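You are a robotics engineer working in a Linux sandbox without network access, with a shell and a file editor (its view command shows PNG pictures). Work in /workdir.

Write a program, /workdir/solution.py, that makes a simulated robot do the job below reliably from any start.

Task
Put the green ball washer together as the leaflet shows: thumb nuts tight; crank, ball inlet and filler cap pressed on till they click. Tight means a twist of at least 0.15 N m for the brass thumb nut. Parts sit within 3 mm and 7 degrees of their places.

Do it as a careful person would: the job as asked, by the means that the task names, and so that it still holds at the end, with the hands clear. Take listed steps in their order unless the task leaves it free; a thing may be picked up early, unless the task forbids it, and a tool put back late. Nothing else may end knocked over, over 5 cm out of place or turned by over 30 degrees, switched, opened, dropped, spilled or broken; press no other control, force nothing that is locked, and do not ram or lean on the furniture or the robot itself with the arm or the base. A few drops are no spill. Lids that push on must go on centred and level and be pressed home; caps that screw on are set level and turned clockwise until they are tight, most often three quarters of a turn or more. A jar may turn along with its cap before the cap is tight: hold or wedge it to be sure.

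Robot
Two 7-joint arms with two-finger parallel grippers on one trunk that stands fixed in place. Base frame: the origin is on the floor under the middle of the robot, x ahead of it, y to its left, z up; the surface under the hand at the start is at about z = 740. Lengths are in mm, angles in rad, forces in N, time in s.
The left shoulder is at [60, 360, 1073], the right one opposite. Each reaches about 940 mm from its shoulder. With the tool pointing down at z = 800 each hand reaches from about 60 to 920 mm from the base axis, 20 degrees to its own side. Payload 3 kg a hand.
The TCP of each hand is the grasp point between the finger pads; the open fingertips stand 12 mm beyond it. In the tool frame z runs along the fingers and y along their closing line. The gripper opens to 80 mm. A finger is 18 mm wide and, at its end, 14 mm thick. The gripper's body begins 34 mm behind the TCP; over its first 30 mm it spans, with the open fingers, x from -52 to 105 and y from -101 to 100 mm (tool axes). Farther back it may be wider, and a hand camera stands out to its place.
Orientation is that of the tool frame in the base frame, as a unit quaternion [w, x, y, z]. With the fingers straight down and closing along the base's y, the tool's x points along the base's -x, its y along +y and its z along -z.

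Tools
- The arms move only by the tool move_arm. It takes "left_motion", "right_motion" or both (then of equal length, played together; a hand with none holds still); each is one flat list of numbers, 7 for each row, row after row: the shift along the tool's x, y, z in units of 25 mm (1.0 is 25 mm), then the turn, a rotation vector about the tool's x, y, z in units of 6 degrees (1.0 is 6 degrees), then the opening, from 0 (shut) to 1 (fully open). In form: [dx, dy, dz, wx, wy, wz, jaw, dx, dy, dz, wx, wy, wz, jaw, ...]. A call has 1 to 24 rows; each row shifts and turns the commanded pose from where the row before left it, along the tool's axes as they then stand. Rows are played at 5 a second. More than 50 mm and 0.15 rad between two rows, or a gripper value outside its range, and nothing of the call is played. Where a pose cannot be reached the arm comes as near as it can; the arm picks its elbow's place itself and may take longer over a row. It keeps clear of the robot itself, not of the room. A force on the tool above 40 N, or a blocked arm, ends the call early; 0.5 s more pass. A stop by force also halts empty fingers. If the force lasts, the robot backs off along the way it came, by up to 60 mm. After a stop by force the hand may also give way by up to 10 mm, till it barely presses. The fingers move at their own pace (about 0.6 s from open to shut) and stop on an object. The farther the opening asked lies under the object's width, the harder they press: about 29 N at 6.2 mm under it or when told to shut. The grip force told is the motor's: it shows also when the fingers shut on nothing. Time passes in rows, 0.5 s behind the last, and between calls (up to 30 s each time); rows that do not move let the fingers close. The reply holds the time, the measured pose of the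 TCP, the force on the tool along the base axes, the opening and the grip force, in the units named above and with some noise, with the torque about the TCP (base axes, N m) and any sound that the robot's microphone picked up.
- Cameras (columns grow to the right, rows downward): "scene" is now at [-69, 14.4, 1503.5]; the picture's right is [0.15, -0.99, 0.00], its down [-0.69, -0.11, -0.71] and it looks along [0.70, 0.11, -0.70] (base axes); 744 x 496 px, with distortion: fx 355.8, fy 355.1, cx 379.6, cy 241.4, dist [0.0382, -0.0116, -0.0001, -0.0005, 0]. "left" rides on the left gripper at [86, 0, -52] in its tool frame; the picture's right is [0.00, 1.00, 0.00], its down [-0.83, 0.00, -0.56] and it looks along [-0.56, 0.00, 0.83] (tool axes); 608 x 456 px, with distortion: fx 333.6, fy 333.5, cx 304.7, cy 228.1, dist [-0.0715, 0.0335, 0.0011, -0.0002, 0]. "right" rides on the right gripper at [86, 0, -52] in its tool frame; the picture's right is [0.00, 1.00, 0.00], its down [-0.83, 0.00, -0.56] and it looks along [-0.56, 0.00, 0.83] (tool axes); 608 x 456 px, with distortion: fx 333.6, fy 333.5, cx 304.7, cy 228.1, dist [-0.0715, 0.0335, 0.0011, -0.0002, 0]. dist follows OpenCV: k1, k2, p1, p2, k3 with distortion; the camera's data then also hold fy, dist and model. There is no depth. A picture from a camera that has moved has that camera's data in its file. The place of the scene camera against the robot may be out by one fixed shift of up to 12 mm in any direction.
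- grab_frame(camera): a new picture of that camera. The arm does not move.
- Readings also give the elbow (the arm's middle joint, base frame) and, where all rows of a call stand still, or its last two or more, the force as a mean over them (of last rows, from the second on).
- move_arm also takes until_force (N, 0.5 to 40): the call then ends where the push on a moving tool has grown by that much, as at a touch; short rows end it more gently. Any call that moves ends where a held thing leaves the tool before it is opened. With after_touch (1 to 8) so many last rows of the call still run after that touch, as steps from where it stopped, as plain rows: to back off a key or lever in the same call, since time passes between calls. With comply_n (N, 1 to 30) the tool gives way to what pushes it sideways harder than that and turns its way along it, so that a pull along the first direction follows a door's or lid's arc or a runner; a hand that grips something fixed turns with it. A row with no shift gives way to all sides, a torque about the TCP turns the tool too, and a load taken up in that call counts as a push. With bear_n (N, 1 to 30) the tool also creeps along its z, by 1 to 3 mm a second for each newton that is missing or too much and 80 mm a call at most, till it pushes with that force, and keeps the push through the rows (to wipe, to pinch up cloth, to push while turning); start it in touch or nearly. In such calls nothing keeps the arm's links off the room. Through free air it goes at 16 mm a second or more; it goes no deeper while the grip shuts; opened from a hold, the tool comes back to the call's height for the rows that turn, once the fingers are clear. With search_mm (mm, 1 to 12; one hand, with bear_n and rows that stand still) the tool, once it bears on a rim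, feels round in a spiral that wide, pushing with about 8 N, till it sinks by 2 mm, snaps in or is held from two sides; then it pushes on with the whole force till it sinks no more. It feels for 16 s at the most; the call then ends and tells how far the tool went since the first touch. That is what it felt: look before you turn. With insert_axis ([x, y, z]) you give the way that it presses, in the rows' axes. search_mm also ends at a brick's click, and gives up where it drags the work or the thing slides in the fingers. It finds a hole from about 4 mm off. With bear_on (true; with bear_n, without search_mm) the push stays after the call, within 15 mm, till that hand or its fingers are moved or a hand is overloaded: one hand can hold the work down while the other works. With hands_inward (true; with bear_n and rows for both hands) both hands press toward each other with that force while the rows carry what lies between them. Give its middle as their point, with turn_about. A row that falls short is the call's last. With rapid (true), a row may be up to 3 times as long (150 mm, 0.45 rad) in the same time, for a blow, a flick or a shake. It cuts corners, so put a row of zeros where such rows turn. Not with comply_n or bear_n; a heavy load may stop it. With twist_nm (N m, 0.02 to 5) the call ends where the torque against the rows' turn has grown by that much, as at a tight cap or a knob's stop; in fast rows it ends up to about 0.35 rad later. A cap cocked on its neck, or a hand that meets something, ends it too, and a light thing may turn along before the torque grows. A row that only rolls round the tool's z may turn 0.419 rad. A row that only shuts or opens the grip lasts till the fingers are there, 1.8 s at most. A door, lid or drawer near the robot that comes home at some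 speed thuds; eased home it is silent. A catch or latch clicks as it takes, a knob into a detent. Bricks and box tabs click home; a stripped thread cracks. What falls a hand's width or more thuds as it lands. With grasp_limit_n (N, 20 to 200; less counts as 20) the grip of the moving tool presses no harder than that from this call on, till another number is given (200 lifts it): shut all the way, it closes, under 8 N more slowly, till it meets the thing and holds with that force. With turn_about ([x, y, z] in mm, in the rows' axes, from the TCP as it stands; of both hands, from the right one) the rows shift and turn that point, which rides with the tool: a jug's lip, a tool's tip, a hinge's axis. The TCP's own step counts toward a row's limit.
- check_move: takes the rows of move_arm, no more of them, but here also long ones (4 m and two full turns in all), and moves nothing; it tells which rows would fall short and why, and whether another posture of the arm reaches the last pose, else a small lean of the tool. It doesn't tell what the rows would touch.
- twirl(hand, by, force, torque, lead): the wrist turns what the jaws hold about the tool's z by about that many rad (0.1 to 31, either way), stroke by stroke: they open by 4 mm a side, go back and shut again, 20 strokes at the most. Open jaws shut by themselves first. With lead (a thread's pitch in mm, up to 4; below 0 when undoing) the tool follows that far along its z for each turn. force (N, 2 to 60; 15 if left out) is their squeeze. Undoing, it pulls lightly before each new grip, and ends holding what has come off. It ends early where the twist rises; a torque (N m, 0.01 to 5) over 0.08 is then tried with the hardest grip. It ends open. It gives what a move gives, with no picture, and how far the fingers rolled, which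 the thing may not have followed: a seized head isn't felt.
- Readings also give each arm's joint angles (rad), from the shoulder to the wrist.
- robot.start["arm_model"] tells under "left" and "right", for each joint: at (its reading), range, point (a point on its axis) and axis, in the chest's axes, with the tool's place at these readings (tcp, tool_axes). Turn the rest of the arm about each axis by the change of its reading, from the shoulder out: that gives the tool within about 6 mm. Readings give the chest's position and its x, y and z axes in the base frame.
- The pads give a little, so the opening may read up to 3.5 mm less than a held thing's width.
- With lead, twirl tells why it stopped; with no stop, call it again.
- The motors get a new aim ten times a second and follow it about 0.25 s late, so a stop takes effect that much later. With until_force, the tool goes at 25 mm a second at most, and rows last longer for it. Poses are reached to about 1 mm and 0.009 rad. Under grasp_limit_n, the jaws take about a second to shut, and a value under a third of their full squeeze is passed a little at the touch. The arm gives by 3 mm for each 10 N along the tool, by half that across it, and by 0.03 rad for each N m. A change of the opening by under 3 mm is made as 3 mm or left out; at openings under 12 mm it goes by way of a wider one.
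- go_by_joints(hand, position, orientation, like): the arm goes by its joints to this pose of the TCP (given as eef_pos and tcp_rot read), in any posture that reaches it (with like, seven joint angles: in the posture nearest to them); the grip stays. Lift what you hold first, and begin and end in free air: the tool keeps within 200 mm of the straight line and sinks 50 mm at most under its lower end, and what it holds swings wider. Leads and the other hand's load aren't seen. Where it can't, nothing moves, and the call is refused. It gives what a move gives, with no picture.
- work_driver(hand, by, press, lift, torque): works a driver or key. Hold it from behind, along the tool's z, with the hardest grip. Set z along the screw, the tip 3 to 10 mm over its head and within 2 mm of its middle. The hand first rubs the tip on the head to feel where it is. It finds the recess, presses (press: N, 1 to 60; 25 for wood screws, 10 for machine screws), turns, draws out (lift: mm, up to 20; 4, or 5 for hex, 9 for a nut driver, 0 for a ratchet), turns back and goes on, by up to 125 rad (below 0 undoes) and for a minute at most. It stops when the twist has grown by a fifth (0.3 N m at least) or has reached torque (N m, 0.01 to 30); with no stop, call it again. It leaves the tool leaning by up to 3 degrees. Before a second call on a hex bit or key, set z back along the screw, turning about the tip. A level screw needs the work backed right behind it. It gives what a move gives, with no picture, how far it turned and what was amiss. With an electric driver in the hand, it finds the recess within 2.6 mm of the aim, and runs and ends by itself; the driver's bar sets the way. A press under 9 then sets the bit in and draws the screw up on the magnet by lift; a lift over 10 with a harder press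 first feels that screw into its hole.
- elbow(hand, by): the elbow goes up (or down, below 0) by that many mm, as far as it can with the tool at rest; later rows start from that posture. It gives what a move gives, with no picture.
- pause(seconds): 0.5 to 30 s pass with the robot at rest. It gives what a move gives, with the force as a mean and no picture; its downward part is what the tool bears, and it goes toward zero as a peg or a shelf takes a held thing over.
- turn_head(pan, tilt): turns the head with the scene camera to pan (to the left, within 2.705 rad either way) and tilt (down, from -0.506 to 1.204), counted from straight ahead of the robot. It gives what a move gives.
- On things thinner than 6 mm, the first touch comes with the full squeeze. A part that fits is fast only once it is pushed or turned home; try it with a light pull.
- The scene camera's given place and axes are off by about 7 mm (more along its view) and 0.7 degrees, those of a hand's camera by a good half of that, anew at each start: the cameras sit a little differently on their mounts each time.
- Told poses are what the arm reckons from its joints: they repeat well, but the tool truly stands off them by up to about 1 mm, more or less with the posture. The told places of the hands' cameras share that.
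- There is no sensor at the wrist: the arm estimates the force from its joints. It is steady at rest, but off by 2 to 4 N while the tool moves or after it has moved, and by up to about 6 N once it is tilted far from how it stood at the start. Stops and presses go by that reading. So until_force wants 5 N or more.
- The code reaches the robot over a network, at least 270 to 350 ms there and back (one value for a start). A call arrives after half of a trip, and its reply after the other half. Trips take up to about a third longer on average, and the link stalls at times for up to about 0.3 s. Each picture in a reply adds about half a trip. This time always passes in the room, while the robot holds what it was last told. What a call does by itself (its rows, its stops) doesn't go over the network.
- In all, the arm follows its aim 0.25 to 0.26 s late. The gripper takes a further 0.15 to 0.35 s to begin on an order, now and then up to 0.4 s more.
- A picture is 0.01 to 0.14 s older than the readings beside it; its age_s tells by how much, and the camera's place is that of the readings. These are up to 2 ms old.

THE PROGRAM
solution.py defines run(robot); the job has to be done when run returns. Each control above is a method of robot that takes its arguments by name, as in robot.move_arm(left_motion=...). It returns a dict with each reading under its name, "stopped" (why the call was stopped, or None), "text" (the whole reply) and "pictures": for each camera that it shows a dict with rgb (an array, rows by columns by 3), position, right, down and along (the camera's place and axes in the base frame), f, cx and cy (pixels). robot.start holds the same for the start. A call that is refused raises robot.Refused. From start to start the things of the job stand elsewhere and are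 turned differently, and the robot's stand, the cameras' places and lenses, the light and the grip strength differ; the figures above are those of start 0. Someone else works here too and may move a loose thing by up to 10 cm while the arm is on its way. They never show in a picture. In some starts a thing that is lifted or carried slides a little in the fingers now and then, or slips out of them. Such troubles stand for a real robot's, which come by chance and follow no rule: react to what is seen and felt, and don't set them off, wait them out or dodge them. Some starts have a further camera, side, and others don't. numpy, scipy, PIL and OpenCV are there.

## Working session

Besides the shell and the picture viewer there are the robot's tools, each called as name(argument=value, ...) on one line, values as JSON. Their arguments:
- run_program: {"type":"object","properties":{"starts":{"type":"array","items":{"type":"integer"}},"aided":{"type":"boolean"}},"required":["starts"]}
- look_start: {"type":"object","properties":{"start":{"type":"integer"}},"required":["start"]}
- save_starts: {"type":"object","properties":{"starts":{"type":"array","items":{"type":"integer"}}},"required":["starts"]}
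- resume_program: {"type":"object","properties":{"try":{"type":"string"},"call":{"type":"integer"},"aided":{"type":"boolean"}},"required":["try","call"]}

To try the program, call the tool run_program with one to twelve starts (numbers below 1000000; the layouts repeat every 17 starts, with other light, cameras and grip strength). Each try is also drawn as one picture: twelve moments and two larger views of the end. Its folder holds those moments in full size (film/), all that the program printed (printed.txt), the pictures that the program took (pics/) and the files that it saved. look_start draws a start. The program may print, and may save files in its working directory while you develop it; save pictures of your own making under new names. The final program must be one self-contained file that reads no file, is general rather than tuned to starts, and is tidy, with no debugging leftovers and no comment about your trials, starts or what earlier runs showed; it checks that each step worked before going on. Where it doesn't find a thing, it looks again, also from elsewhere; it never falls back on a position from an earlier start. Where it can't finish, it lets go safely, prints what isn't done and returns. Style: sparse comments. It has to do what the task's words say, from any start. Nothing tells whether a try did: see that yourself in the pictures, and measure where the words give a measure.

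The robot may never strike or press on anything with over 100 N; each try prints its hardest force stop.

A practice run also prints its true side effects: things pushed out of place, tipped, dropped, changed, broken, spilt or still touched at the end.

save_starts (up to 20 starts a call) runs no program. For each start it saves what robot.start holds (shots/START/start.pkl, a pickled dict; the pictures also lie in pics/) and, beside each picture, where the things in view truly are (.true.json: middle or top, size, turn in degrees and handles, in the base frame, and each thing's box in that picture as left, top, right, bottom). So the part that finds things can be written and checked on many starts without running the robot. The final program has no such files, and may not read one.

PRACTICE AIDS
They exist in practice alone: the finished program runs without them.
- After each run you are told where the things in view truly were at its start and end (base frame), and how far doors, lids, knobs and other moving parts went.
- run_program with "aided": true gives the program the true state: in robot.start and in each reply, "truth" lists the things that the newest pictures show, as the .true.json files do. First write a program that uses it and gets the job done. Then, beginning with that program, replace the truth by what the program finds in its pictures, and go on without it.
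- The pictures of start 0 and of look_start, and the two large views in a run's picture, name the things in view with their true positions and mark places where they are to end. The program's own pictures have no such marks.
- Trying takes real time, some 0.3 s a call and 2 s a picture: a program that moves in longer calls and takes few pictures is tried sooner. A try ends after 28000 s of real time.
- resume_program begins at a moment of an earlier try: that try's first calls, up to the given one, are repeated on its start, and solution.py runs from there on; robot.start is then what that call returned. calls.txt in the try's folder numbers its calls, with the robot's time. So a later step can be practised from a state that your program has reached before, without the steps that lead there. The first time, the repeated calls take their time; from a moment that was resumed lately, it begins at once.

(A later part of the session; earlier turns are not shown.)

```bash
cd /workdir; cat src/a_geom.py src/b_models.py src/c_vision.py
```

```text
"""Assembles the green ball washer with two arms and their hand cameras."""
import re
from collections import Counter, namedtuple
from functools import cached_property, lru_cache
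from itertools import product

import cv2
import numpy as np
from scipy.optimize import least_squares
from scipy.spatial import Delaunay, cKDTree
from scipy.spatial.distance import cdist
from scipy.spatial.transform import Rotation

X, Y, Z = np.eye(3)
inv = np.linalg.inv
rad = np.radians


# ---------------------------------------------------------------- poses

def unit(v):
    return v / np.maximum(np.linalg.norm(v, axis=-1, keepdims=True), 1e-9)


def shift(x=0.0, y=0.0, z=0.0):
    T = np.eye(4)
    T[:3, 3] = x, y, z
    return T


def turn(vector):
    T = np.eye(4)
    T[:3, :3] = cv2.Rodrigues(np.asarray(vector, float))[0]
    return T


def rx(deg):
    return turn(X * rad(deg))


def ry(deg):
    return turn(Y * rad(deg))


def rz(deg):
    return turn(Z * rad(deg))


def twist(v):
    """A small motion: three shifts in mm, then a rotation vector in degrees."""
    return shift(*v[:3]) @ turn(rad(v[3:6]))


def twists(*axes):
    """All small motions made of the values given for each of the six numbers."""
    v = np.stack(np.meshgrid(*axes, indexing='ij'), -1).reshape(-1, 6).astype(float)
    T = np.tile(np.eye(4), (len(v), 1, 1))
    T[:, :3, :3], T[:, :3, 3] = Rotation.from_rotvec(rad(v[:, 3:])).as_matrix(), v[:, :3]
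    return T


def spread(most, step):
    return np.arange(-round(most / step), round(most / step) + 1) * step


def pose_of(position, axes):
    u, _, vt = np.linalg.svd(np.asarray(axes, float))
    T = shift(*position)
    T[:3, :3] = u @ vt
    return T


def distance(A, B):
    return np.linalg.norm(A[:3, 3] - B[:3, 3])


def rotvec(T):
    return Rotation.from_matrix(T[:3, :3]).as_rotvec()


def angle(A, B):
    return np.degrees(np.linalg.norm(rotvec(inv(A) @ B)))


def apply(T, points):
    return points @ T[:3, :3].T + T[:3, 3]


def placed(T, position):
    T = T.copy()
    T[:3, 3] = position
    return T


def between(A, B, part):
    return placed(A @ turn(rotvec(inv(A) @ B) * part), A[:3, 3] + (B[:3, 3] - A[:3, 3]) * part)


def heading(T):
    return np.degrees(np.arctan2(T[1, 0] - T[0, 1], T[0, 0] + T[1, 1]))


DOWN = ry(180)
ALONG_X = np.array([[0, 0, 1, 0], [1, 0, 0, 0], [0, 1, 0, 0], [0, 0, 0, 1.0]])
ALONG_Y = np.array([[1, 0, 0, 0], [0, 0, 1, 0], [0, 1, 0, 0], [0, 0, 0, 1.0]])


# ---------------------------------------------------------------- solids

def arc(x, y, radius, start=0.0, stop=360.0, count=24, closed=False):
    a = rad(np.linspace(start, stop, count, endpoint=closed))
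    return np.c_[x + radius * np.cos(a), y + radius * np.sin(a)]


class Solid:
    """A union of convex prisms, with points sampled on its edges and its skin."""

    def __init__(self, step=2.0, bevel=0.3):
        self.step, self.bevel = step, bevel
        self.hulls, self.bounds, self.colours, self.prints, self.lines, self.patches = ([] for _ in range(6))

    def add_edge(self, T, a, b, n1, n2, radius, kind=0):
        count = max(1, round(np.linalg.norm(b - a) / self.step))
        points = apply(T, a + np.outer((np.arange(count) + 0.5) / count, b - a))
        rest = np.r_[(np.array([unit(b - a), n1, n2]) @ T[:3, :3].T).ravel(), radius, kind]
        self.lines.append(np.c_[points, np.tile(rest, (count, 1))])

    def prism(self, outline, low, high, colour, T=np.eye(4), bevel=None, edges=True):
        bevel = self.bevel if bevel is None else bevel
        a = np.c_[np.array(outline, float), np.zeros(len(outline))]
        if np.cross(a, np.roll(a, -1, 0))[:, 2].sum() < 0:
            a = a[::-1]
        b = np.roll(a, -1, 0)
        out = unit(np.cross(b - a, Z))
        normals = np.r_[out, [Z, -Z]] @ T[:3, :3].T
        offsets = np.r_[(out * a).sum(1), high, -low] + normals @ T[:3, 3]
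        self.hulls.append((normals, offsets))
        self.bounds.append(apply(T, np.r_[a + low * Z, a + high * Z]))
        self.colours.append(colour)
        levels = np.linspace(low, high, max(2, round((high - low) / self.step)) * 2 + 1)[1::2]
        for i in range(len(a)):
            count = max(1, round(np.linalg.norm(b[i] - a[i]) / self.step))
            row = a[i] + np.outer((np.arange(count) + 0.5) / count, b[i] - a[i])
            self.add_skin(T, (row[:, None] + levels[:, None] * Z).reshape(-1, 3), out[i], colour)
            if edges:
                self.add_edge(T, a[i] + high * Z, b[i] + high * Z, out[i], Z, bevel)
                self.add_edge(T, a[i] + low * Z, b[i] + low * Z, out[i], -Z, bevel)
                smooth = out[i] @ out[i - 1] > 0.9
                self.add_edge(T, a[i] + low * Z, a[i] + high * Z, out[i - 1], out[i], bevel, kind=smooth)
        axes = [np.linspace(p, q, max(1, round((q - p) / self.step)) * 2 + 1)[1::2]
                for p, q in zip(a.min(0), a.max(0))]
        grid = np.stack(np.meshgrid(*axes), -1).reshape(-1, 3)
        grid = grid[(grid @ out.T < (out * a).sum(1)).all(1)]
        self.add_skin(T, grid + high * Z, Z, colour)
        self.add_skin(T, grid + low * Z, -Z, colour)

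    def add_skin(self, T, points, normal, colour):
        self.patches.append(np.c_[apply(T, points), np.tile(np.r_[T[:3, :3] @ normal, colour], (len(points), 1))])

    def box(self, x0, x1, y0, y1, z0, z1, colour, **how):
        self.prism([(x0, y0), (x1, y0), (x1, y1), (x0, y1)], z0, z1, colour, **how)

    def rod(self, x, y, radius, low, high, colour, **how):
        self.prism(arc(x, y, radius * 1.003, count=28), low, high, colour, **how)

    def tube(self, inner, outer, low, high, colour):
        a, b = arc(0, 0, inner * 1.002, count=32), arc(0, 0, outer * 1.002, count=32)
        for i in range(32):
            self.prism([a[i], b[i], b[i - 1], a[i - 1]], low, high, colour, edges=False)
            for ring, sign in ((a, -1), (b, 1)):
                p, q, r = np.c_[ring[[i - 2, i - 1, i]], np.zeros(3)]
                before, out = sign * unit(p + q), sign * unit(q + r)
                self.add_edge(np.eye(4), q + high * Z, r + high * Z, out, Z, self.bevel)
                self.add_edge(np.eye(4), q + low * Z, r + low * Z, out, -Z, self.bevel)
                if sign > 0:
                    self.add_edge(np.eye(4), q + low * Z, q + high * Z, before, out, self.bevel, kind=1)

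    def mark(self, outline, level, T=np.eye(4), side=1, colour=None):
        """An outline on a flat face: the rim of a hole or the border of a print."""
        a = np.c_[np.array(outline, float), np.full(len(outline), level)]
        for p, q in zip(a, np.roll(a, -1, 0)):
            self.add_edge(T, p, q, side * Z, side * Z, 0.0, kind=2)
        if colour:
            self.prints.append((apply(T, a), side * T[:3, 2], colour))

    def depth(self, points):
        """About how far points lie outside the solid; negative inside."""
        return np.maximum.reduceat(points @ self.normals.T - self.offsets, self.first, axis=1).min(1)

    def finish(self):
        self.normals = np.concatenate([h[0] for h in self.hulls]).astype(np.float32)
        self.offsets = np.concatenate([h[1] for h in self.hulls]).astype(np.float32)
        self.first = np.cumsum([0] + [len(h[1]) for h in self.hulls[:-1]])
        self.corners = np.concatenate(self.bounds)
        self.cuts = np.cumsum([len(b) for b in self.bounds])[:-1]
        self.middle = (self.corners.min(0) + self.corners.max(0)) / 2
        self.radius = np.linalg.norm(self.corners - self.middle, axis=1).max()
        e = np.concatenate(self.lines or [np.zeros((0, 14))])
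        p, n1, n2 = e[:, :3], e[:, 6:9], e[:, 9:12]
        free = self.depth(p + 0.02 * (n1 + n2)) > 0
        for a, b in ((n1, n2), (n2, n1)):
            free &= self.depth(p + 0.02 * a - 0.1 * unit(b - a * (a * b).sum(1, keepdims=True))) > 0
        self.edges = e[free | (e[:, 13] == 2)]
        skin = np.concatenate(self.patches)
        self.skin = skin[self.depth(skin[:, :3] + 0.1 * skin[:, 3:6]) > 0]
        cloud = np.r_[self.edges[:, :3], self.skin[:, :3]]
        self.cloud = cloud[np.unique(np.floor(cloud / 3.5), axis=0, return_index=True)[1]].astype(np.float32)
        return self

    def hides(self, eye, points):
        """Which points the solid covers as seen from the eye."""
        near = (self.normals @ eye - self.offsets).astype(np.float32)
        rate = (points - eye).astype(np.float32) @ self.normals.T
        rate[np.abs(rate) < 1e-6] = 1e-6
        at = -near / rate
        enter = np.maximum.reduceat(np.where(rate < 0, at, 0), self.first, axis=1)
        leave = np.minimum.reduceat(np.where(rate > 0, at, 1), self.first, axis=1)
        return (enter < leave).any(1)

    def seen_edges(self, eye):
        """Visible edge points, their directions, and how rounded they look (0 for outlines and marks)."""
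        e = self.edges
        f1, f2 = (((eye - e[:, :3]) * e[:, k:k + 3]).sum(1) > 0 for k in (6, 9))
        rim = f1 != f2
        keep = rim | (f1 & (e[:, 13] != 1))
        e, rim = e[keep], rim[keep]
        p, along, n1, n2, radius = e[:, :3], e[:, 3:6], e[:, 6:9], e[:, 9:12], e[:, 12:13]
        side = unit(np.cross(along, eye - p))
        out = np.where(rim[:, None], side * np.sign((side * (n1 + n2)).sum(1, keepdims=True)), unit(n1 + n2))
        free = ~self.hides(eye, p + 0.1 * out + 0.3 * unit(eye - p))
        p = p + radius * (out - (n1 + n2) / (1 + (n1 * n2).sum(1, keepdims=True)))
        return p[free], along[free], np.where(rim, 0, radius[:, 0])[free]

    def seen_skin(self, eye, most=400):
        s = self.skin[(unit(eye - self.skin[:, :3]) * self.skin[:, 3:6]).sum(1) > 0.15]
        s = s[np.linspace(0, len(s) - 1, min(most, len(s))).astype(int)]
        return s[~self.hides(eye, s[:, :3] + 0.2 * s[:, 3:6])]

# ---------------------------------------------------------------- shapes, in mm: x away from the robot, y left, z up

TABLE, GREEN, BLUE, YELLOW, RED, BLACK, PALE, WOOD, SLATE = range(9)


def make_tub():
    s = Solid(4.0, 0.2)
    s.box(-97.8, 97.8, -71.5, 71.5, 0, 8.5, GREEN, bevel=2)
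    for a in (1, -1):
        s.box(a * 85, a * 90, -55, 55, 8.5, 99, GREEN, bevel=1)
        s.box(a * 70, a * 85, -30, 30, 8.5, 37.2, GREEN, bevel=1.5)
        wall = sorted((a * 50, a * 55))
        s.box(-12.2, 12.2, *wall, 8.5, 51, GREEN)
        for b in (1, -1):
            s.prism([(b * 12.2, 8.5), (b * 85, 8.5), (b * 85, 99), (b * 14.2, 99), (b * 12.2, 97)], *wall, GREEN, ALONG_Y)
            s.box(b * 66, b * 84, a * 55, a * 72, 83, 97.5, GREEN, bevel=1.5)
            s.rod(b * 75, a * 63, 3, 97.5, 116, PALE, bevel=1)
            s.box(a * 76.6, a * 85, b * 25.7, b * 30, 37.2, 75, GREEN)
            s.box(a * 76.6, a * 78.6, b * 20.7, b * 25.7, 37.2, 75, GREEN)
    s.mark([(-30.3, 35), (30.3, 35), (30.3, 86), (-30.3, 86)], -90.2, ALONG_X, side=-1, colour=YELLOW)
    return s.finish()


def make_bearing(height, colour, level):
    s = Solid(1.5, 0.3)
    groove = arc(0, 0, 5.6, 0, 180, 7, closed=True)
    for (x0, z0), (x1, z1) in zip(groove, groove[1:]):
        s.prism([(x0, level(z0)), (x1, level(z1)), (x1, level(height)), (x0, level(height))], -6.9, 6.9, colour, ALONG_Y)
    for a in (1, -1):
        s.box(a * 5.6, a * 11.5, -6.9, 6.9, 0, height, colour)
        rim = np.array([a * 5.6, 0, level(0)])
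        s.add_edge(np.eye(4), rim - 6.9 * Y, rim + 6.9 * Y, -a * X, (level(0) - level(1)) * Z, s.bevel, kind=2)
        for b in (1, -1):
            s.box(a * 11.5, a * 16.8, b * 3.1, b * 6.9, 0, height, colour)
    return s.finish()


def make_pad():
    s = Solid(2.0, 0.9)
    s.box(-2, 2, -24.75, 24.75, 0, 59.6, SLATE)
    s.prism([(-16, -18.5), (-2, -17.2), (-2, 17.2), (-16, 18.5)], 0.4, 44.2, BLUE)
    return s.finish()


def make_roller():
    s = Solid(2.0, 0.3)
    for low, high in ((-80.7, -21.7), (21.7, 61)):
        s.rod(0, 0, 4.95, low, high, PALE, T=ALONG_Y)
    for y in (42.2, -42.2, -65.9):
        s.rod(0, 0, 7.95, y - 2.05, y + 2.05, PALE, T=ALONG_Y)
    s.rod(0, 0, 25.8, -21.7, 21.7, PALE, T=ALONG_Y, bevel=0.5)
    return s.finish()


def make_crank():
    s = Solid(1.5, 0.5)
    s.rod(0, 0, 10, -16, 0, PALE, T=ALONG_Y)
    plate = np.r_[arc(6, 5.6, 4, 0, 90, 5, True), arc(-6, 5.6, 4, 90, 180, 5, True), arc(0, -42, 10, 180, 360, 13, True)]
    s.prism(plate, -20.4, -16, PALE, ALONG_Y)
    s.rod(0, -42, 8.3, -24.4, -20.4, RED, T=ALONG_Y, edges=False)
    s.rod(0, -42, 9.7, -54.3, -24.4, RED, T=ALONG_Y, bevel=1.6)
    s.mark(arc(0, 0, 5.25), 0, ALONG_Y)
    return s.finish()


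def make_lid():
    s = Solid(3.0, 0.5)
    corners = ((1, 1, 0), (-1, 1, 90), (-1, -1, 180), (1, -1, 270))
    s.prism(np.concatenate([arc(a * 83, b * 66, 8, t, t + 90, 5, True) for a, b, t in corners]), 0, 5, GREEN)
    s.box(-1, 13, -35.3, 35.3, 5, 25, GREEN)
    s.mark([(3.6, -30.5), (8.3, -30.5), (8.3, 30.5), (3.6, 30.5)], 25)
    s.mark(arc(-47, 0, 25.3, count=48), 5)
    s.mark(arc(55, 0, 10.7), 5)
    for a, b, _ in corners:
        s.mark(arc(a * 75, b * 63, 3.6, count=12), 5)
    return s.finish()


def make_nut():
    s = Solid(1.5, 1.2)
    s.rod(0, 0, 11, 0, 12, YELLOW)
    s.mark(arc(0, 0, 3.5, count=14), 12)
    s.mark(arc(0, 0, 3.5, count=14), 0, side=-1)
    return s.finish()


def make_inlet():
    s = Solid(3.0, 0.5)
    s.tube(26.3, 29, 7, 31, YELLOW)
    s.tube(22, 24.8, 0, 7, YELLOW)
    return s.finish()


def make_cap():
    s = Solid(1.5, 2.0)
    s.rod(0, 0, 15, 7, 20, BLUE)
    s.rod(0, 0, 10, 0, 7, BLUE)
    return s.finish()


def make_sign():
    s = Solid(2.0, 0.85)
    s.box(-2, 2, -29.7, 29.7, 0, 69.9, PALE)
    s.mark([(3.5, 44.5), (-18, 54), (3.5, 63.4)], -2.1, ALONG_X, side=-1, colour=RED)
    return s.finish()


def make_rest(colour, *boxes):
    s = Solid(4.0)
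    for box in boxes:
        s.box(*box, colour, edges=False)
    return s.finish()


def make_leaflet():
    s = Solid(8.0)
    s.box(0, 4, -210, 210, 0, 302, PALE, T=ry(25), edges=False)
    s.mark([(-210, 0), (210, 0), (210, 302), (-210, 302)], 0, ry(25) @ ALONG_X, side=-1)
    return s.finish()


def make_finger():
    """What a finger may hide, with y counted from its pad's face."""
    s = Solid(8.0)
    s.box(-10.8, 10.8, -0.5, 15, -6.3, 10.3, BLACK, edges=False)
    s.prism([(7, -5), (16, -5), (30, -22), (30, -36), (8, -36)], -11.5, 11.5, BLACK, ALONG_X, edges=False)
    return s.finish()


def make_finger_marks():
    """The sharp edges of the open fingers' dark pads, as the hand's camera sees them."""
    s = Solid(0.7)
    s.box(-1, 1, -1, 1, 200, 201, BLACK, edges=False)
    for side in (1, -1):
        for a, b in (((-9.6, 43, -5), (-9.6, 47.5, -5)), ((9.6, 42.5, 9), (9.6, 47.5, 9)),
                     ((9.6, 48.85, -3), (9.6, 48.85, 7)), ((-7.6, 48.85, -5), (7.6, 48.85, -5))):
            s.add_edge(np.eye(4), np.multiply(a, (1, side, 1)), np.multiply(b, (1, side, 1)), X, X, 0.0, kind=2)
    return s.finish()




class Hand:
    """The room that a gripper with its camera, and what it holds, takes up."""

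    def __init__(self, opening, load=None):
        plain, half = np.eye(4), opening / 2
        boxes = [(plain, (-20.5, -102, -104), (20.5, 102, -34)), (plain, (-32, -36, -104), (32, 36, -48)),
                 (plain, (-53, -16, -82), (-20, 16, -44)), (plain, (28, -13, -106), (95, 13, -70)),
                 (shift(86, 0, -52) @ ry(-34), (-14, -16, -38), (14, 16, -9)),
                 (plain, (-26, -93, -142), (26, 0, -104)), (plain, (-11, 0, -122), (11, 96, -104))]
        boxes += [(rz(yaw), (-45, -19, -160), (45, 19, -104)) for yaw in (0, 45, 90, 135)]
        for side in (plain, rz(180)):
            boxes += [(side, (-9.5, half, -6), (9.5, half + 14, 12)), (side, (-10.5, half, -16), (10.5, half + 21, -6)),
                      (side, (-10.5, half, -34), (10.5, half + 27, -16))]
        if load:
            boxes.append((load[1], load[0].corners.min(0), load[0].corners.max(0)))
        frames = [T @ shift(*np.add(low, high) / 2) for T, low, high in boxes]
        self.halves = np.float32([np.subtract(high, low) / 2 for _, low, high in boxes])
        self.axes = np.concatenate([T[:3, :3] for T in frames], 1).astype(np.float32)
        self.offsets = np.concatenate([T[:3, 3] @ T[:3, :3] for T in frames]).astype(np.float32)
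        signs = np.array(list(np.ndindex(2, 2, 2))) * 2 - 1
        self.corners = np.concatenate([apply(T, signs * h) for T, h in zip(frames, self.halves)])

    def clearance(self, T, cloud, level, most=25.0):
        """The gap between the hand at T and the points of a cloud or the table."""
        points = apply(inv(T).astype(np.float32), cloud)
        points = points[((points > self.corners.min(0) - most) & (points < self.corners.max(0) + most)).all(1)]
        beyond = np.abs(points @ self.axes - self.offsets).reshape(len(points), len(self.halves), 3) - self.halves
        gap = np.sqrt(np.square(np.maximum(beyond, 0)).sum(2).min(initial=most ** 2))
        return min(gap, 2 * (apply(T, self.corners)[:, 2].min() - level))


@lru_cache(None)
def bare_hand(opening):
    return Hand(min(80, opening))
# ---------------------------------------------------------------- pictures

def blur(image, sigma):
    return cv2.GaussianBlur(image, (0, 0), sigma)


def disc(radius):
    return cv2.getStructuringElement(cv2.MORPH_ELLIPSE, (2 * round(radius) + 1,) * 2)


class View:
    """One picture with its lens, the pose of its camera and, once known, the table's hue in that camera."""

    def __init__(self, picture, level=740.0, hue=None):
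        self.rgb = np.asarray(picture['rgb'])[..., :3]
        self.size = np.array(self.rgb.shape[1::-1])
        self.focal = np.array([picture['f'], picture.get('fy', picture['f'])])
        self.centre = np.array([picture['cx'], picture['cy']])
        self.lens = np.array(picture.get('dist', np.zeros(5)), float)
        self.pose = self.told = pose_of(picture['position'], np.transpose([picture[k] for k in ('right', 'down', 'along')]))
        self.level, self.hue = level, hue
        self.blockers = []
        tone = self.rgb.astype(np.float32)
        self.tone = blur(tone * np.float32(120 / np.percentile(tone, 70)), 0.6)

    def local(self, T):
        return inv(self.pose) @ T

    def project(self, points):
        """Pixels of points given in the camera's axes."""
        n = points[..., :2] / np.maximum(points[..., 2:], 1.0)
        x, y = n[..., 0], n[..., 1]
        k1, k2, p1, p2, k3 = self.lens
        r = np.minimum(x * x + y * y, 2.0)
        skew = np.stack([2 * p1 * x * y + p2 * (r + 2 * x * x), p1 * (r + 2 * y * y) + 2 * p2 * x * y], -1)
        pixels = (n * (1 + r * (k1 + r * (k2 + r * k3)))[..., None] + skew) * self.focal + self.centre
        return np.clip(pixels, -9000, 9000)

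    def pixels(self, points):
        return self.project(apply(inv(self.pose), points))

    def on_level(self, pixels, z):
        K = np.array([[self.focal[0], 0, self.centre[0]], [0, self.focal[1], self.centre[1]], [0, 0, 1]])
        n = cv2.undistortPoints(np.asarray(pixels, float).reshape(-1, 1, 2), K, self.lens).reshape(-1, 2)
        rays = np.c_[n, np.ones(len(n))] @ self.pose[:3, :3].T
        return self.pose[:3, 3] + rays * (z - self.pose[2, 3]) / np.minimum(rays[:, 2:], -1e-3)

    def shows(self, points, but=None):
        """Which points in the camera's axes lie in the picture with nothing known in front of them."""
        uv = self.project(points)
        ok = (points[:, 2] > 20) & (uv > 3).all(1) & (uv < self.size - 4).all(1)
        rays = unit(points)
        for owner, solid, T in self.blockers:
            if owner is not but:
                middle = apply(T, solid.middle)
                near = ok & (np.linalg.norm(np.cross(rays, middle), axis=1) < solid.radius)
                if near.any():
                    back = inv(T)
                    ok[near] = ~solid.hides(back[:3, 3], apply(back, points[near]))
        return ok

    def paint(self, canvas, solid, T, colour=None, origin=(0, 0), zoom=1.0):
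        """Draws a solid at T in the camera's axes, far pieces first."""
        points = apply(T, solid.corners)
        uv = np.round((self.project(points) - origin) * zoom * 8).astype(np.int32)
        pieces = zip(np.split(points, solid.cuts), np.split(uv, solid.cuts), solid.colours)
        for piece, corners, own in sorted(pieces, key=lambda p: -np.linalg.norm(p[0], axis=1).min()):
            if piece[:, 2].max() > 20:
                cv2.fillConvexPoly(canvas, cv2.convexHull(corners), colour or own, shift=3)
        for outline, normal, own in solid.prints:
            if (inv(T)[:3, 3] - outline[0]) @ normal > 0:
                corners = np.round((self.project(apply(T, outline)) - origin) * zoom * 8).astype(np.int32)
                cv2.fillConvexPoly(canvas, corners, colour or own, shift=3)
        return canvas

    def sample(self, image, pixels):
        uv = np.ascontiguousarray(pixels, np.float32).reshape(len(pixels), -1, 2)
        values = cv2.remap(image, uv, None, cv2.INTER_LINEAR, borderMode=cv2.BORDER_REPLICATE)
        return values.reshape(pixels.shape[:-1] + image.shape[2:])

    @cached_property
    def colours(self):
        """The colour class of each pixel, judged against the table top near it."""
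        log = np.log(blur(self.tone, 0.7) + 8)
        look = np.dstack([log[..., 0] - log[..., 1], log[..., 2] - log[..., 1], log.mean(2)])
        coarse = cv2.resize(look, None, fx=0.125, fy=0.125, interpolation=cv2.INTER_AREA)
        grid = np.mgrid[:coarse.shape[0], :coarse.shape[1]][::-1].reshape(2, -1).T * 8 + 3.5
        ground = self.on_level(grid, self.level).reshape(coarse.shape)
        bare = (np.abs(ground[..., 0] - 700) < 200) & (np.abs(ground[..., 1] - 80) < 520) & (coarse[..., 2] > 4.2)
        if self.hue is None:
            hues = coarse[bare & (coarse[..., 0] > -0.3), :2]
            self.hue = hues[cKDTree(hues).query_ball_point(hues, 0.03, return_length=True).argmax()]
        table = np.float32([*self.hue, 4.8])
        for band, bright in ((0.08, 5), (0.08, 0.5), (0.05, 0.25)):
            bare &= (np.abs(coarse - table) < (band, band, bright)).all(2)
            table = np.median(coarse[bare], 0) if bare.sum() > 20 else table
        weight = bare[..., None].astype(np.float32)
        nearby = blur((coarse - table) * weight, 3) / (blur(weight, 3)[..., None] + 0.02)
        red, blue, light = np.moveaxis(look - table - cv2.resize(nearby, tuple(self.size)), 2, 0)
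        slope = np.hypot(*np.gradient(look[..., 2]))
        scale = self.focal[0] / max(self.pose[2, 3] - self.level, 100)
        odd = ((light > 0.1) | (blue > 0.055) | (slope > 0.045)).astype(np.uint8)
        odd = cv2.erode(cv2.morphologyEx(odd, cv2.MORPH_CLOSE, disc(2.5 * scale)), disc(1))
        dark = cv2.morphologyEx((light < -0.62).astype(np.uint8), cv2.MORPH_OPEN, disc(1.2 * scale))
        classes = np.where(odd, PALE, TABLE).astype(np.uint8)
        classes[(blue < -0.13) & (red > 0.06)] = WOOD
        classes[(dark > 0) & (blue > -0.1)] = BLACK
        classes[(blue < -0.42) & (red > -0.2)] = YELLOW
        classes[red < -0.3] = GREEN
        classes[(blue > 0.4) & (red < -0.25)] = BLUE
        classes[(red > 0.45) & (blue > -0.3)] = RED
        return classes

    @cached_property
    def grain(self):
        """The direction of the edge at each pixel as a doubled angle, its length telling how clear it is."""
        down, right = np.gradient(blur(self.tone, 0.5), axis=(0, 1))
        xx, yy, xy = (right * right).sum(2), (down * down).sum(2), (right * down).sum(2)
        power = xx + yy
        return np.dstack([xx - yy, 2 * xy]) / (power + 4 * np.sqrt(power) + 6)[..., None]

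    def find_edges(self, pixels, normals, reach):
        """Offset along each normal to the likeliest edge in reach, and how clear that edge is."""
        steps = np.arange(-reach - 1.5, reach + 1.6, 0.5)
        line = pixels[:, None] + steps[:, None] * normals[:, None]
        across = normals[:, None, ::-1] * (1.2, -1.2)
        profile = sum(self.sample(self.tone, line + k * across) for k in (-1, 0, 1)) / 3
        slope = np.linalg.norm(profile[:, 4:] - profile[:, :-4], axis=2) / 2
        left, mid, right = slope[:, :-2], slope[:, 1:-1], slope[:, 2:]
        steps = steps[3:-3]
        score = ((mid >= left) & (mid > right)) * mid / (mid + 12) * np.exp(-(steps / reach) ** 2)
        row, best = np.arange(len(mid)), score.argmax(1)
        left, mid, right = left[row, best], mid[row, best], right[row, best]
        offset = steps[best] + 0.25 * np.clip((right - left) / np.maximum(2 * mid - left - right, 1e-6), -1, 1)
        return offset, (score[row, best] > 0) * mid ** 2 / (mid ** 2 + 25)


def edge_scores(view, owner, solid, poses):
    """How well each of many like poses, in the camera's axes, lays the solid's edges along the picture's."""
    T = poses[len(poses) // 2]
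    points, along, rounding = solid.seen_edges(inv(T)[:3, 3])
    keep = np.flatnonzero(view.shows(apply(T, points), owner))
    if len(keep) < 8:
        return 1e-6 * (np.arange(len(poses)) == len(poses) // 2)
    keep = keep[np.linspace(0, len(keep) - 1, min(len(keep), 130)).astype(int)]
    uv, ahead = (view.project(p @ poses[:, :3, :3].transpose(0, 2, 1) + poses[:, None, :3, 3])
                 for p in (points[keep], points[keep] + 0.2 * along[keep]))
    x, y = np.moveaxis(unit(ahead - uv), 2, 0)
    grain, weight = view.sample(view.grain, uv), np.where(rounding[keep], 0.5, 1)
    return (grain[..., 0] * (y * y - x * x) - grain[..., 1] * 2 * x * y) @ weight / weight.sum()


def match_edges(view, owner, solid, T, reach):
    """Pairs the visible edges of a solid, at T in the camera's axes, with edges in the picture."""
    points, along, rounding = solid.seen_edges(inv(T)[:3, 3])
    keep = view.shows(apply(T, points), owner)
    points, along, rounding, outline = points[keep], along[keep], rounding[keep], rounding[keep] == 0
    uv = view.project(apply(T, points))
    direction = view.project(apply(T, points + 0.2 * along)) - uv
    normals = unit(direction)[:, ::-1] * (1, -1)
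    if len(points) == 0:
        return points, uv, normals, np.zeros(0), np.zeros(0)
    offset, clear = view.find_edges(uv, normals, reach)
    spacing = np.linalg.norm(direction, axis=1) * solid.step / 0.2
    weight = np.minimum(1, spacing / 2.5) / (1 + (rounding * view.focal[0] / apply(T, points)[:, 2]) ** 4)
    pairs = cKDTree(uv).query_pairs(reach + 1.5 + np.median(spacing) / 2, output_type='ndarray')
    a, b = np.r_[pairs, pairs[:, ::-1]].T
    gap = ((uv[b] - uv[a]) * normals[a]).sum(1)
    twin = (np.abs((normals[a] * normals[b]).sum(1)) > 0.9) & (np.abs(gap) < reach + 1.5)
    twin &= np.linalg.norm(np.cross(points[b] - points[a], along[a]), axis=1) > 1.2
    a, b, gap = a[twin], b[twin], gap[twin]
    # Edges that lie this close merge: the picture's edge may be anywhere between them.
    low, high = np.zeros((2, len(uv)))
    np.minimum.at(low, a, gap)
    np.maximum.at(high, a, gap)
    offset = offset - 0.8 * np.clip(offset, np.maximum(low, -3), np.minimum(high, 3))
    weight[a] *= 0.6
    weight[a[outline[b] & ~outline[a]]] *= 0.15
    return points, uv + offset[:, None] * normals, normals, clear, weight


def fit_edges(sightings, slack, reaches=(6, 4, 2.5, 2), start=None):
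    """Fits x so that each (view, owner, solid, pose(x) in the camera's axes) lies on the picture's edges.

    slack is how far each number of x may be from zero. Returns x and, for each sighting,
    the share of its edges that were found in place.
    """
    slack = np.asarray(slack, float)
    x = np.zeros(len(slack)) if start is None else np.array(start, float)
    for reach in reaches:
        matches = [match_edges(view, owner, solid, pose(x), reach) for view, owner, solid, pose in sightings]
        clear, weight = (np.concatenate([m[k] for m in matches]) for k in (3, 4))

        def misses(x):
            return np.concatenate([((s[0].project(apply(s[3](x), m[0])) - m[1]) * m[2]).sum(1)
                                   for s, m in zip(sightings, matches)])

        miss = misses(x)
        J = np.stack([(misses(x + 0.01 * e) - miss) / 0.01 for e in np.eye(len(x))], 1)
        step = np.zeros(len(x))
        for scale in (0.8, 0.5, 0.3, 0.25, 0.25):
            w = clear * weight / (1 + ((miss + J @ step) / (scale * reach)) ** 2) ** 2
            step = -np.linalg.solve((J.T * w) @ J + np.diag(slack ** -2), (J.T * w) @ miss + x / slack ** 2)
        x = x + step
    hits = weight * np.minimum(1, 2 * clear) * (np.abs(miss + J @ step) < 1.0)
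    ends = np.cumsum([len(m[3]) for m in matches])[:-1]
    return x, [h.sum() / (w.sum() + 2) for h, w in zip(np.split(hits, ends), np.split(weight, ends))]


def fit_pose(view, thing, T, slack, reaches=(4, 2.5, 2), about=None):
    """Fits a thing near T in the camera's axes, moving it along the axes of a frame (its own at its middle if none)."""
    solid = thing.kind.solid
    about = T @ shift(*solid.middle) if about is None else about
    rest = inv(about) @ T
    x, (share,) = fit_edges([(view, thing, solid, lambda x: about @ twist(x) @ rest)], slack, reaches)
    return about @ twist(x) @ rest, share
```

```bash
cd /workdir; cat src/g_bench.py
```

```text
# ---------------------------------------------------------------- the bench

CLEAR = 85.0    # above this height no loose part stands in the way


class Bench:
    """What is known of the table, and the looking and moving that go by it."""

    def __init__(self, robot):
        self.robot = robot
        self.arms = [Arm(robot, 'left'), Arm(robot, 'right')]
        self.level = 740.0
        self.things, self.mistakes, self.ground = [], [], []
        self.upset, self.shunned = set(), Counter()
        self.tub = self.leaflet = None
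        self.place = None    # where the washer belongs, while it is moved aside

    def standing(self):
        return [t for t in self.things if t.state != 'held'] + [t.rest for t in self.things if t.rest]

    def loose(self, kind):
        return [t for t in self.things if t.kind is kind and t.state == 'loose']

    def assembly(self):
        return [t for t in self.things if t is self.tub or t.state == 'seated']

    def washer(self):
        """The tub, and the lid once it is on."""
        return [t for t in self.assembly() if t.kind in (TUB, LID)]

    def cloud(self, *but):
        clouds = [apply(t.pose, t.kind.solid.cloud) for t in self.standing() if t not in but]
        return np.concatenate(clouds + [np.zeros((0, 3))]).astype(np.float32)

    def leave_rest(self, thing):
        self.things.append(thing.rest)
        thing.rest = None

    def lose(self, thing):
        self.things.remove(thing)
        self.mistakes.append((thing.kind, thing.middle))
        self.upset.add(thing.kind)

    # ------------------------------------------------------------ moving

    def tracks(self, arm, goal):
        """Ways over the table to a goal, the best first. A part is carried round the open tub, not over it."""
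        ends = np.array([arm.aim[:2, 3], goal[:2, 3]])
        if not arm.held or arm.held.kind is LID or len(self.washer()) > 1:
            return [ends]
        ring = apply(self.tub.pose, np.array([(0, -90, 0), (-125, -85, 0), (-125, 85, 0), (0, 90, 0)]))

        def cost(track):
            points = np.concatenate([np.linspace(a, b, 40) for a, b in zip(track, track[1:])])
            x, y, _ = np.abs(apply(inv(self.tub.pose), np.c_[points, points[:, 0]])).T
            return np.linalg.norm(np.diff(points, axis=0), axis=1) @ np.where((x < 95) & (y < 62), 9, 1)[1:] + 40 * len(track)

        detours = [np.r_[ends[:1], ring[a:b, :2][::way], ends[1:]] for b in range(5) for a in range(b) for way in (1, -1)]
        return [track for track in sorted(detours, key=cost)[:4] if cost(track) < cost(ends)] + [ends]

    def route(self, arm, goal):
        """Waypoints up and across, to above a goal, that keep the hand clear of everything known and suit the joints."""
        hand, cloud, ends, rough = arm.hand, self.cloud(), (arm.aim[2, 3], goal[2, 3]), []
        for track, turns in product(self.tracks(arm, goal), arm.chain.turnings(arm.aim, goal)):
            for height in self.level + np.arange(CLEAR, 400, 15):
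                way = waypoints(track, np.maximum(height, ends), turns)
                poses = way[:1] + [T for leg in zip(way, way[1:]) for T in line(*leg, 39, 20)[::-2][::-1]]
                if all(hand.clearance(T, cloud, self.level + CLEAR - 24) > 18 for T in poses):
                    q, costs = arm.chain.solve(poses)
                    if arm.chain.clearance(q, cloud) > 22:
                        strain = np.isinf(costs[1:-1]).sum() + 4 * (np.abs(np.diff(q, axis=0)) > 0.7).sum()
                        if not strain:
                            return way
                        rough.append((strain, way))
                        break
        if not rough:
            raise Trouble('no free way for the arm')
        print('   ROUGH', [r[0] for r in rough])  #dbg
        return min(rough, key=lambda entry: entry[0])[1]

    def travel(self, arm, goal, alone=True):
        for other in self.arms:
            if alone and other is not arm:
                self.park(other)
        arm.parked = False
        for again in (True, False):
            way = self.route(arm, goal)
            poses = line(arm.aim, way[0], 90) if distance(arm.aim, way[0]) > 1 else []
            stopped = arm.play(poses + [T for leg in zip(way, way[1:]) for T in line(*leg, 170)])
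            if stopped != 'fell short' or not again:
                break
            self.unwind(arm)
        if stopped:
            raise Trouble('the arm did not get there')
        if distance(way[-1], goal) > 1 and arm.feel(goal) > 4:
            arm.move(shift(z=30) @ arm.aim, 40)
            raise Trouble('something is in the way')

    def parking(self, arm):
        return shift(430, 470 * arm.side, self.level + 280) @ DOWN

    def park(self, arm):
        if not arm.parked:
            way = [arm.aim, *self.route(arm, self.parking(arm)), self.parking(arm)]
            if arm.play([T for leg in zip(way, way[1:]) if not np.allclose(*leg) for T in line(*leg, 150)]) == 'fell short':
                self.unwind(arm)
                arm.move(self.parking(arm))
            arm.parked = True

    def unwind(self, arm):
        """Frees an arm that has run into the ends of its joints: well up, then by the joints into the usual posture."""
        arm.move(shift(z=max(0, self.level + 310 - arm.aim[2, 3])) @ arm.aim, 60)
        goals = [between(self.parking(arm), shift(*arm.pose[:3, 3]) @ DOWN, part) @ rz(yaw) for yaw in (0, 60, -60) for part in (0, 0.5, 1)]
        if arm.pose[2, 3] < self.level + 250 or not any(arm.swing(goal) for goal in goals):
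            raise Trouble('the arm is at the ends of its joints')

    def stand_off(self, arm, target, reach, yaw=0.0, lean=10.0):
        """Takes the camera to look at a point from about that distance and heading."""
        hand, cloud = arm.hand, self.cloud()
        ways = sorted(((turned, leaned, farther) for turned in spread(90, 15) for leaned in spread(30, 10) for farther in (0, 50)),
                      key=lambda w: abs(w[0]) + abs(w[1]) + w[2])
        poses = []
        for turned, leaned, farther in ways:
            camera = rz(yaw + turned) @ ry(lean + leaned) @ DOWN @ arm.mount
            poses.append(placed(camera, target - (reach + farther) * camera[:3, 2]) @ inv(arm.mount))
        for pose, q, cost in zip(poses, *arm.chain.solve(poses)):
            if cost < 8 and hand.clearance(pose, cloud, self.level + CLEAR - 24) > 20 and arm.chain.clearance(q, cloud) > 28:
                self.travel(arm, pose)
                return True
        return False

    # ------------------------------------------------------------ looking

    def look(self, arm):
        view = View(self.robot.grab_frame(camera=arm.name)['pictures'][arm.name], self.level, arm.hue)
        view.pose = shift(*arm.bias) @ view.told @ arm.camera_error
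        self.list_blockers(arm, view)
        return view

    def list_blockers(self, arm, view):
        tool = inv(arm.mount)
        view.blockers = [(arm, FINGER, tool @ rz(side) @ shift(y=arm.opening / 2)) for side in (0, 180)]
        view.blockers += [(t, t.kind.solid, view.local(t.pose)) for t in self.standing()]
        if arm.held:
            view.blockers.append((arm.held, arm.held.kind.solid, tool @ arm.grip))

    def find_fixtures(self):
        """The tub and the leaflet, roughly, from the head."""
        for arm in self.arms:
            self.park(arm)
        for pan in (None, 0.0, 0.4, -0.4):
            if pan is not None:
                self.robot.turn_head(pan=pan, tilt=0.75)
            view = View(self.robot.grab_frame(camera='scene')['pictures']['scene'], self.level)
            pose = find_tub(view)
            if pose is not None:
                self.tub = Thing(TUB, pose, 'fixed')
                self.leaflet = Thing(LEAFLET, find_leaflet(view, self.tub), 'fixed')
                self.things = [self.tub, self.leaflet]
                return
        raise Trouble('the tub was not found')

    def sight_washer(self, view):
        """Likely poses of the tub within some centimetres of where it is thought to be."""
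        bodies, masks, T = self.washer(), tub_masks(view), self.tub.pose
        pieces = [(t.kind.solid, inv(T) @ t.pose) for t in bodies]
        for reach, yaws in ((110, spread(16, 4)), (20, spread(4, 1))):
            T = max((slide_pose(view, pieces, T @ rz(yaw), masks, ((-reach, -reach), (reach, reach))) for yaw in yaws),
                    key=lambda t: t[0])[1]
        view.blockers = [blocker for blocker in view.blockers if blocker[0] not in self.assembly()]
        found = []
        for rise in (0, -3, 3) if len(bodies) == 1 else (0,):
            poses = T @ twists(spread(9, 1.5), spread(9, 1.5), rise, 0, 0, spread(4, 0.8))
            scores = edge_scores(view, None, pieces[-1][0], view.local(poses @ pieces[-1][1]))
            found.append(poses[scores.argmax()])
        return found

    def find_fingers(self, arm, view):
        """Where the hand's camera sits, roughly, by how it sees the open fingers."""
        told = arm.mount @ inv(arm.camera_error)
        errors = twists(spread(12, 1.2), spread(12, 1.2), spread(14, 2), 0, 0, 0)
        view.blockers = []
        arm.camera_error = errors[edge_scores(view, arm, FINGER_MARKS, inv(told @ errors)).argmax()]
        arm.mount, view.pose = told @ arm.camera_error, view.told @ arm.camera_error
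        self.list_blockers(arm, view)

    def calibrate(self, arm):
        """Learns where the hand's camera truly sits, and where the tub stands, from several views of the tub."""
        views, tubs, tools = [], [], []
        for reach, yaw, lean in ((320, 0, 15), (230, 70, 0), (240, -95, 5), (250, -170, 25), (230, 0, -10), (280, -45, 0), (280, 30, 20)):
            if len(views) < 5 and self.stand_off(arm, self.tub.middle, reach, yaw * arm.side, lean):
                view = self.look(arm)
                if not views:
                    self.find_fingers(arm, view)
                T, share = max((fit_pose(view, self.tub, view.local(pose), (4, 4, 4, 1, 1, 2), (5, 3, 2, 2))
                                for pose in self.sight_washer(view)), key=lambda fit: fit[1])
                if share > 0.55:
                    arm.hue = view.hue
                    views.append(view)
                    tubs.append(T)
                    tools.append(arm.pose)
                    seen = shift(*(view.pose @ T)[:2, 3], self.level) @ rz(heading(view.pose @ T))
                    self.leaflet.pose, self.tub.pose = shift(*(seen - self.tub.pose)[:3, 3]) @ self.leaflet.pose, seen
        if len(views) < 3:
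            raise Trouble('the tub was not seen well')
        # The camera's told place is off the tool's by a fixed shift in the room, besides its mount.
        apart = np.concatenate([(tool - view.told)[:3, 3] for tool, view in zip(tools, views)] + [np.zeros(3)])
        terms = [np.c_[np.eye(3), tool[:3, :3]] for tool in tools] + [np.eye(3, 6) * (0.2, 0.2, 1, 0, 0, 0)]
        arm.bias = np.linalg.lstsq(np.concatenate(terms), apart, rcond=None)[0][:3]
        for view in views:
            view.told = shift(*arm.bias) @ view.told
        told = np.mean([inv(tool) @ view.told for tool, view in zip(tools, views)], 0)
        told = pose_of(told[:3, 3], told[:3, :3])
        rough, corners = self.tub.pose, np.array(list(np.ndindex(2, 2, 2))) * (180, 110, 100) - (90, 55, 0)

        def tub(x):
            return rough @ shift(*x[6:9]) @ rz(x[9])

        def misses(x):
            apart = [apply(view.told @ twist(x) @ T, corners) - apply(tub(x), corners) for view, T in zip(views, tubs)]
            return np.r_[np.ravel(apart), x / slack]

        slack = np.array([4, 4, 4, 0.5, 0.5, 0.5, 30, 30, 2, 10])
        x = least_squares(misses, np.zeros(10), loss='soft_l1').x
        for view in views:
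            view.blockers = view.blockers[:2]
        sightings = [(view, None, TUB.solid, lambda x, v=view: inv(v.told @ twist(x)) @ tub(x)) for view in views]
        x, _ = fit_edges(sightings, slack, (3, 2), x)
        sightings += [(view, arm, FINGER_MARKS, lambda x: inv(told @ twist(x))) for view in views]
        x, shares = fit_edges(sightings, slack, (4, 3, 2), x)
        if np.mean(shares) < 0.65:
            raise Trouble('the views of the tub do not agree')
        arm.camera_error, arm.mount = twist(x), told @ twist(x)
        self.leaflet.pose = shift(*(tub(x) - rough)[:3, 3]) @ self.leaflet.pose
        self.tub.pose, self.level = tub(x), tub(x)[2, 3]
        for view in views:
            view.pose = view.told @ arm.camera_error
            self.list_blockers(arm, view)
        poses = self.leaflet.pose @ twists(spread(27, 1.5), spread(16, 2), 0, 0, 0, spread(5, 0.5))
        self.leaflet.pose = poses[sum(edge_scores(view, self.leaflet, LEAFLET.solid, view.local(poses)) for view in views).argmax()]

    def move_washer(self, motion):
        for thing in self.assembly():
            thing.pose = motion @ thing.pose

    def track_washer(self, view, point):
        """Brings the washer's pose up to date from a view, truest round a point on it; tells whether it was seen."""
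        about = self.tub.pose @ shift(*point)
        bodies = self.washer()

        def moved(x):
            return about @ shift(*x[:2]) @ rz(x[2]) @ inv(about)

        x, shares = fit_edges([(view, t, t.kind.solid, lambda x, t=t: view.local(moved(x) @ t.pose)) for t in bodies],
                              (2, 2, 0.5), (8, 5, 3, 2, 2))
        print('     washer', x, np.round(shares, 2))  #dbg
        if max(shares) > 0.35:
            self.move_washer(moved(x))
            [note(view, t, view.local(t.pose)) for t in bodies]  #dbg
        return max(shares) > 0.35

    def refind_washer(self, arm):
        """Looks at the whole washer, which may have been pushed."""
        for yaw in (0, 60, -60):
            if self.stand_off(arm, self.tub.middle, 300, yaw, 15):
                view = self.look(arm)
                motion = self.sight_washer(view)[0] @ inv(self.tub.pose)
                self.move_washer(motion)
                self.list_blockers(arm, view)
                if self.track_washer(view, 0 * Z):
                    return
                self.move_washer(inv(motion))

    def on_lid(self, point, margin):
        lids = [t for t in self.things if t.kind is LID and t.state != 'held']
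        return any((np.abs(apply(inv(t.pose), point)[:2]) < np.add((88, 71), margin)).all() for t in lids)

    def on_table(self, point, margin):
        """Whether a part could lie on the table at a point: in reach, beside the tub and the lid, and before the leaflet."""
        x, y, _ = apply(inv(self.leaflet.pose), point)
        beside = (np.abs(apply(inv(self.tub.pose), point)[:2]) > np.subtract((95, 70), margin)).any()
        return within_reach(point, margin) and beside and not self.on_lid(point, -margin) and not (x > margin and abs(y) < 210)

    def observe(self, arm):
        """Checks the loose things that the hand's camera shows, and looks for the missing ones."""
        view = self.look(arm)
        eye, confirmed, unsure = view.pose[:3, 3], [], []
        for thing in [t for t in self.things if t.state == 'loose']:
            solid, reach = thing.kind.solid, np.linalg.norm(thing.middle - eye)
            shown = in_sight(view, thing, solid, thing.pose) if reach < 330 else 0
            if shown > 0.7:
                pose, thing.share = settle(view, thing, solid, thing.pose, thing.kind.spins(thing.pose))
                there = thing.share > max(0.4, 0.7 - 0.45 * likeness(view, thing, solid, view.local(pose)))
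                if there and reach < 1.2 * thing.range:
                    thing.pose = pose
                if there and reach / shown ** 3 > 0.75 * thing.range:
                    thing.range = min(reach / shown ** 3, thing.range)
                    confirmed.append(thing)
                else:
                    self.things.remove(thing)
                    unsure.append((thing, there))
        self.list_blockers(arm, view)
        awaited = [stand.rest for kind in self.missing() for stand in kind.stands]
        sight = Sight(view, [t for t in self.standing() if t.kind not in awaited])
        for kind in PARTS:
            confirmed += self.pick_out(sight, kind)
            for thing, there in [entry for entry in unsure if entry[0].kind is kind]:
                twin = next((t for t in confirmed if np.linalg.norm(t.middle - thing.middle) < max(15, kind.solid.radius / 3)), None)
                if twin is None and there and kind in self.missing():
                    self.things.append(thing)
                    confirmed.append(thing)
                    sight.account(thing)
                elif twin is None:
                    self.mistakes.append((kind, thing.middle))
                elif there and twin.kind is kind and thing.share > twin.share + 0.05:
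                    twin.pose, twin.rest = thing.pose, thing.rest
                elif twin.kind is kind:
                    twin.pose = kind.same_way_up(twin.pose, thing.pose)
        for thing in confirmed:
            if thing.kind is SIGN:
                face_flag(view, thing)
            if thing.kind in {LOWER, UPPER} & self.upset:
                thing.pose = face_groove(view, thing, thing.pose)
        return confirmed

    def pick_out(self, sight, kind):
        """Adds the missing parts of a kind that a sight shows well; one that was upset may lie anyhow."""
        view, found = sight.view, []
        stands, floors = kind.stands[:1], [(self.level, self.on_table)]
        if kind in self.upset:
            stands = kind.stands
            floors += [(t.pose[2, 3] + 5, self.on_lid) for t in self.standing() if t.kind is LID]
        for _ in range(kind.count + 2):
            if kind not in self.missing():
                break
            taken = [t.middle for t in self.standing() if t.kind.count]
            matches = [match for stand in stands for floor in floors for match in spot(sight, kind, stand, *floor)
                       if all(np.linalg.norm(match.thing.middle - point) > 12 for point in taken)]
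            thing, colour, share = max(matches, key=lambda m: m.colour + m.share, default=(None, 0, 0))
            spotted(view, matches)  #dbg
            if colour + share < 1.15:
                break
            reach, shown = np.linalg.norm(thing.middle - view.pose[:3, 3]), in_sight(view, None, kind.solid, thing.pose)
            doubtful = any(k is kind and np.linalg.norm(p - thing.middle) < 8 for k, p in self.mistakes)
            usual = kind.stands[0].pose[2, :3] @ kind.same_way_up(thing.pose, UPRIGHT)[2, :3] > 0.9
            if colour > 0.5 and reach < (220 if doubtful else 420) and shown > (0.7 if usual else 0.85):
                thing.pose, thing.range, thing.share = kind.same_way_up(thing.pose, UPRIGHT), reach / shown ** 3, share
                self.things.append(thing)
                if self.on_table(thing.middle, 0) or kind is LID:
                    self.ground += [thing.middle[:2] + 12 * np.array(way) for way in ((1, 0), (-1, 0), (0, 1), (0, -1))]
                found.append(thing)
            for t in filter(None, (thing.rest, thing)):
                sight.account(t)
                view.blockers.append((t, t.kind.solid, view.local(t.pose)))
        return found

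    def missing(self):
        return [kind for kind in PARTS if sum(t.kind is kind for t in self.things) < kind.count]

    def lookouts(self, arm):
        """Where to look for parts on an arm's side: point, distance and heading, the likeliest first."""
        x, y, z = self.tub.pose[:3, 3]
        for ahead, aside, reach, yaw in ((-70, 250, 290, 0), (70, 240, 290, 0), (70, 130, 240, -45), (-110, 130, 240, -30),
                                         (0, 400, 280, 0), (110, 330, 240, 30), (-120, 330, 240, 30), (-150, 0, 240, 0)):
            yield np.array([x + ahead, y + aside * arm.side, z]), reach, yaw * arm.side

    def survey(self, arm, first, last):
        for lookout in list(self.lookouts(arm))[first:last]:
            if self.missing() and self.stand_off(arm, *lookout):
                self.observe(arm)

    def look_anew(self, kind):
        """Takes a fresh look at the loose parts of a kind, which may lie otherwise than was thought."""
        self.upset.add(kind)
        for thing in self.loose(kind):
            arm, thing.range = self.arms[int(thing.middle[1] < self.tub.pose[1, 3])], np.inf
            arm.jaw = 80
            if self.stand_off(arm, thing.middle, 200):
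                self.observe(arm)

    def seek(self, kind):
        """Looks for a part that is not where it was: first close by, then everywhere."""
        near = next((point for lost, point in self.mistakes[::-1] if lost is kind), self.tub.middle)
        arms = sorted(self.arms, key=lambda arm: arm.side * (self.tub.pose[1, 3] - near[1]))
        close = [(arms[0], (np.r_[near[:2], self.level], reach, yaw * arms[0].side))
                 for reach, yaw in ((270, 0), (230, -70), (230, 70))]
        for count, (arm, lookout) in enumerate(close + [(arm, lookout) for arm in arms for lookout in self.lookouts(arm)]):
            if kind not in self.missing():
                break
            if count:
                self.upset.add(kind)
            arm.jaw = 80
            if self.stand_off(arm, *lookout):
                self.observe(arm)
```

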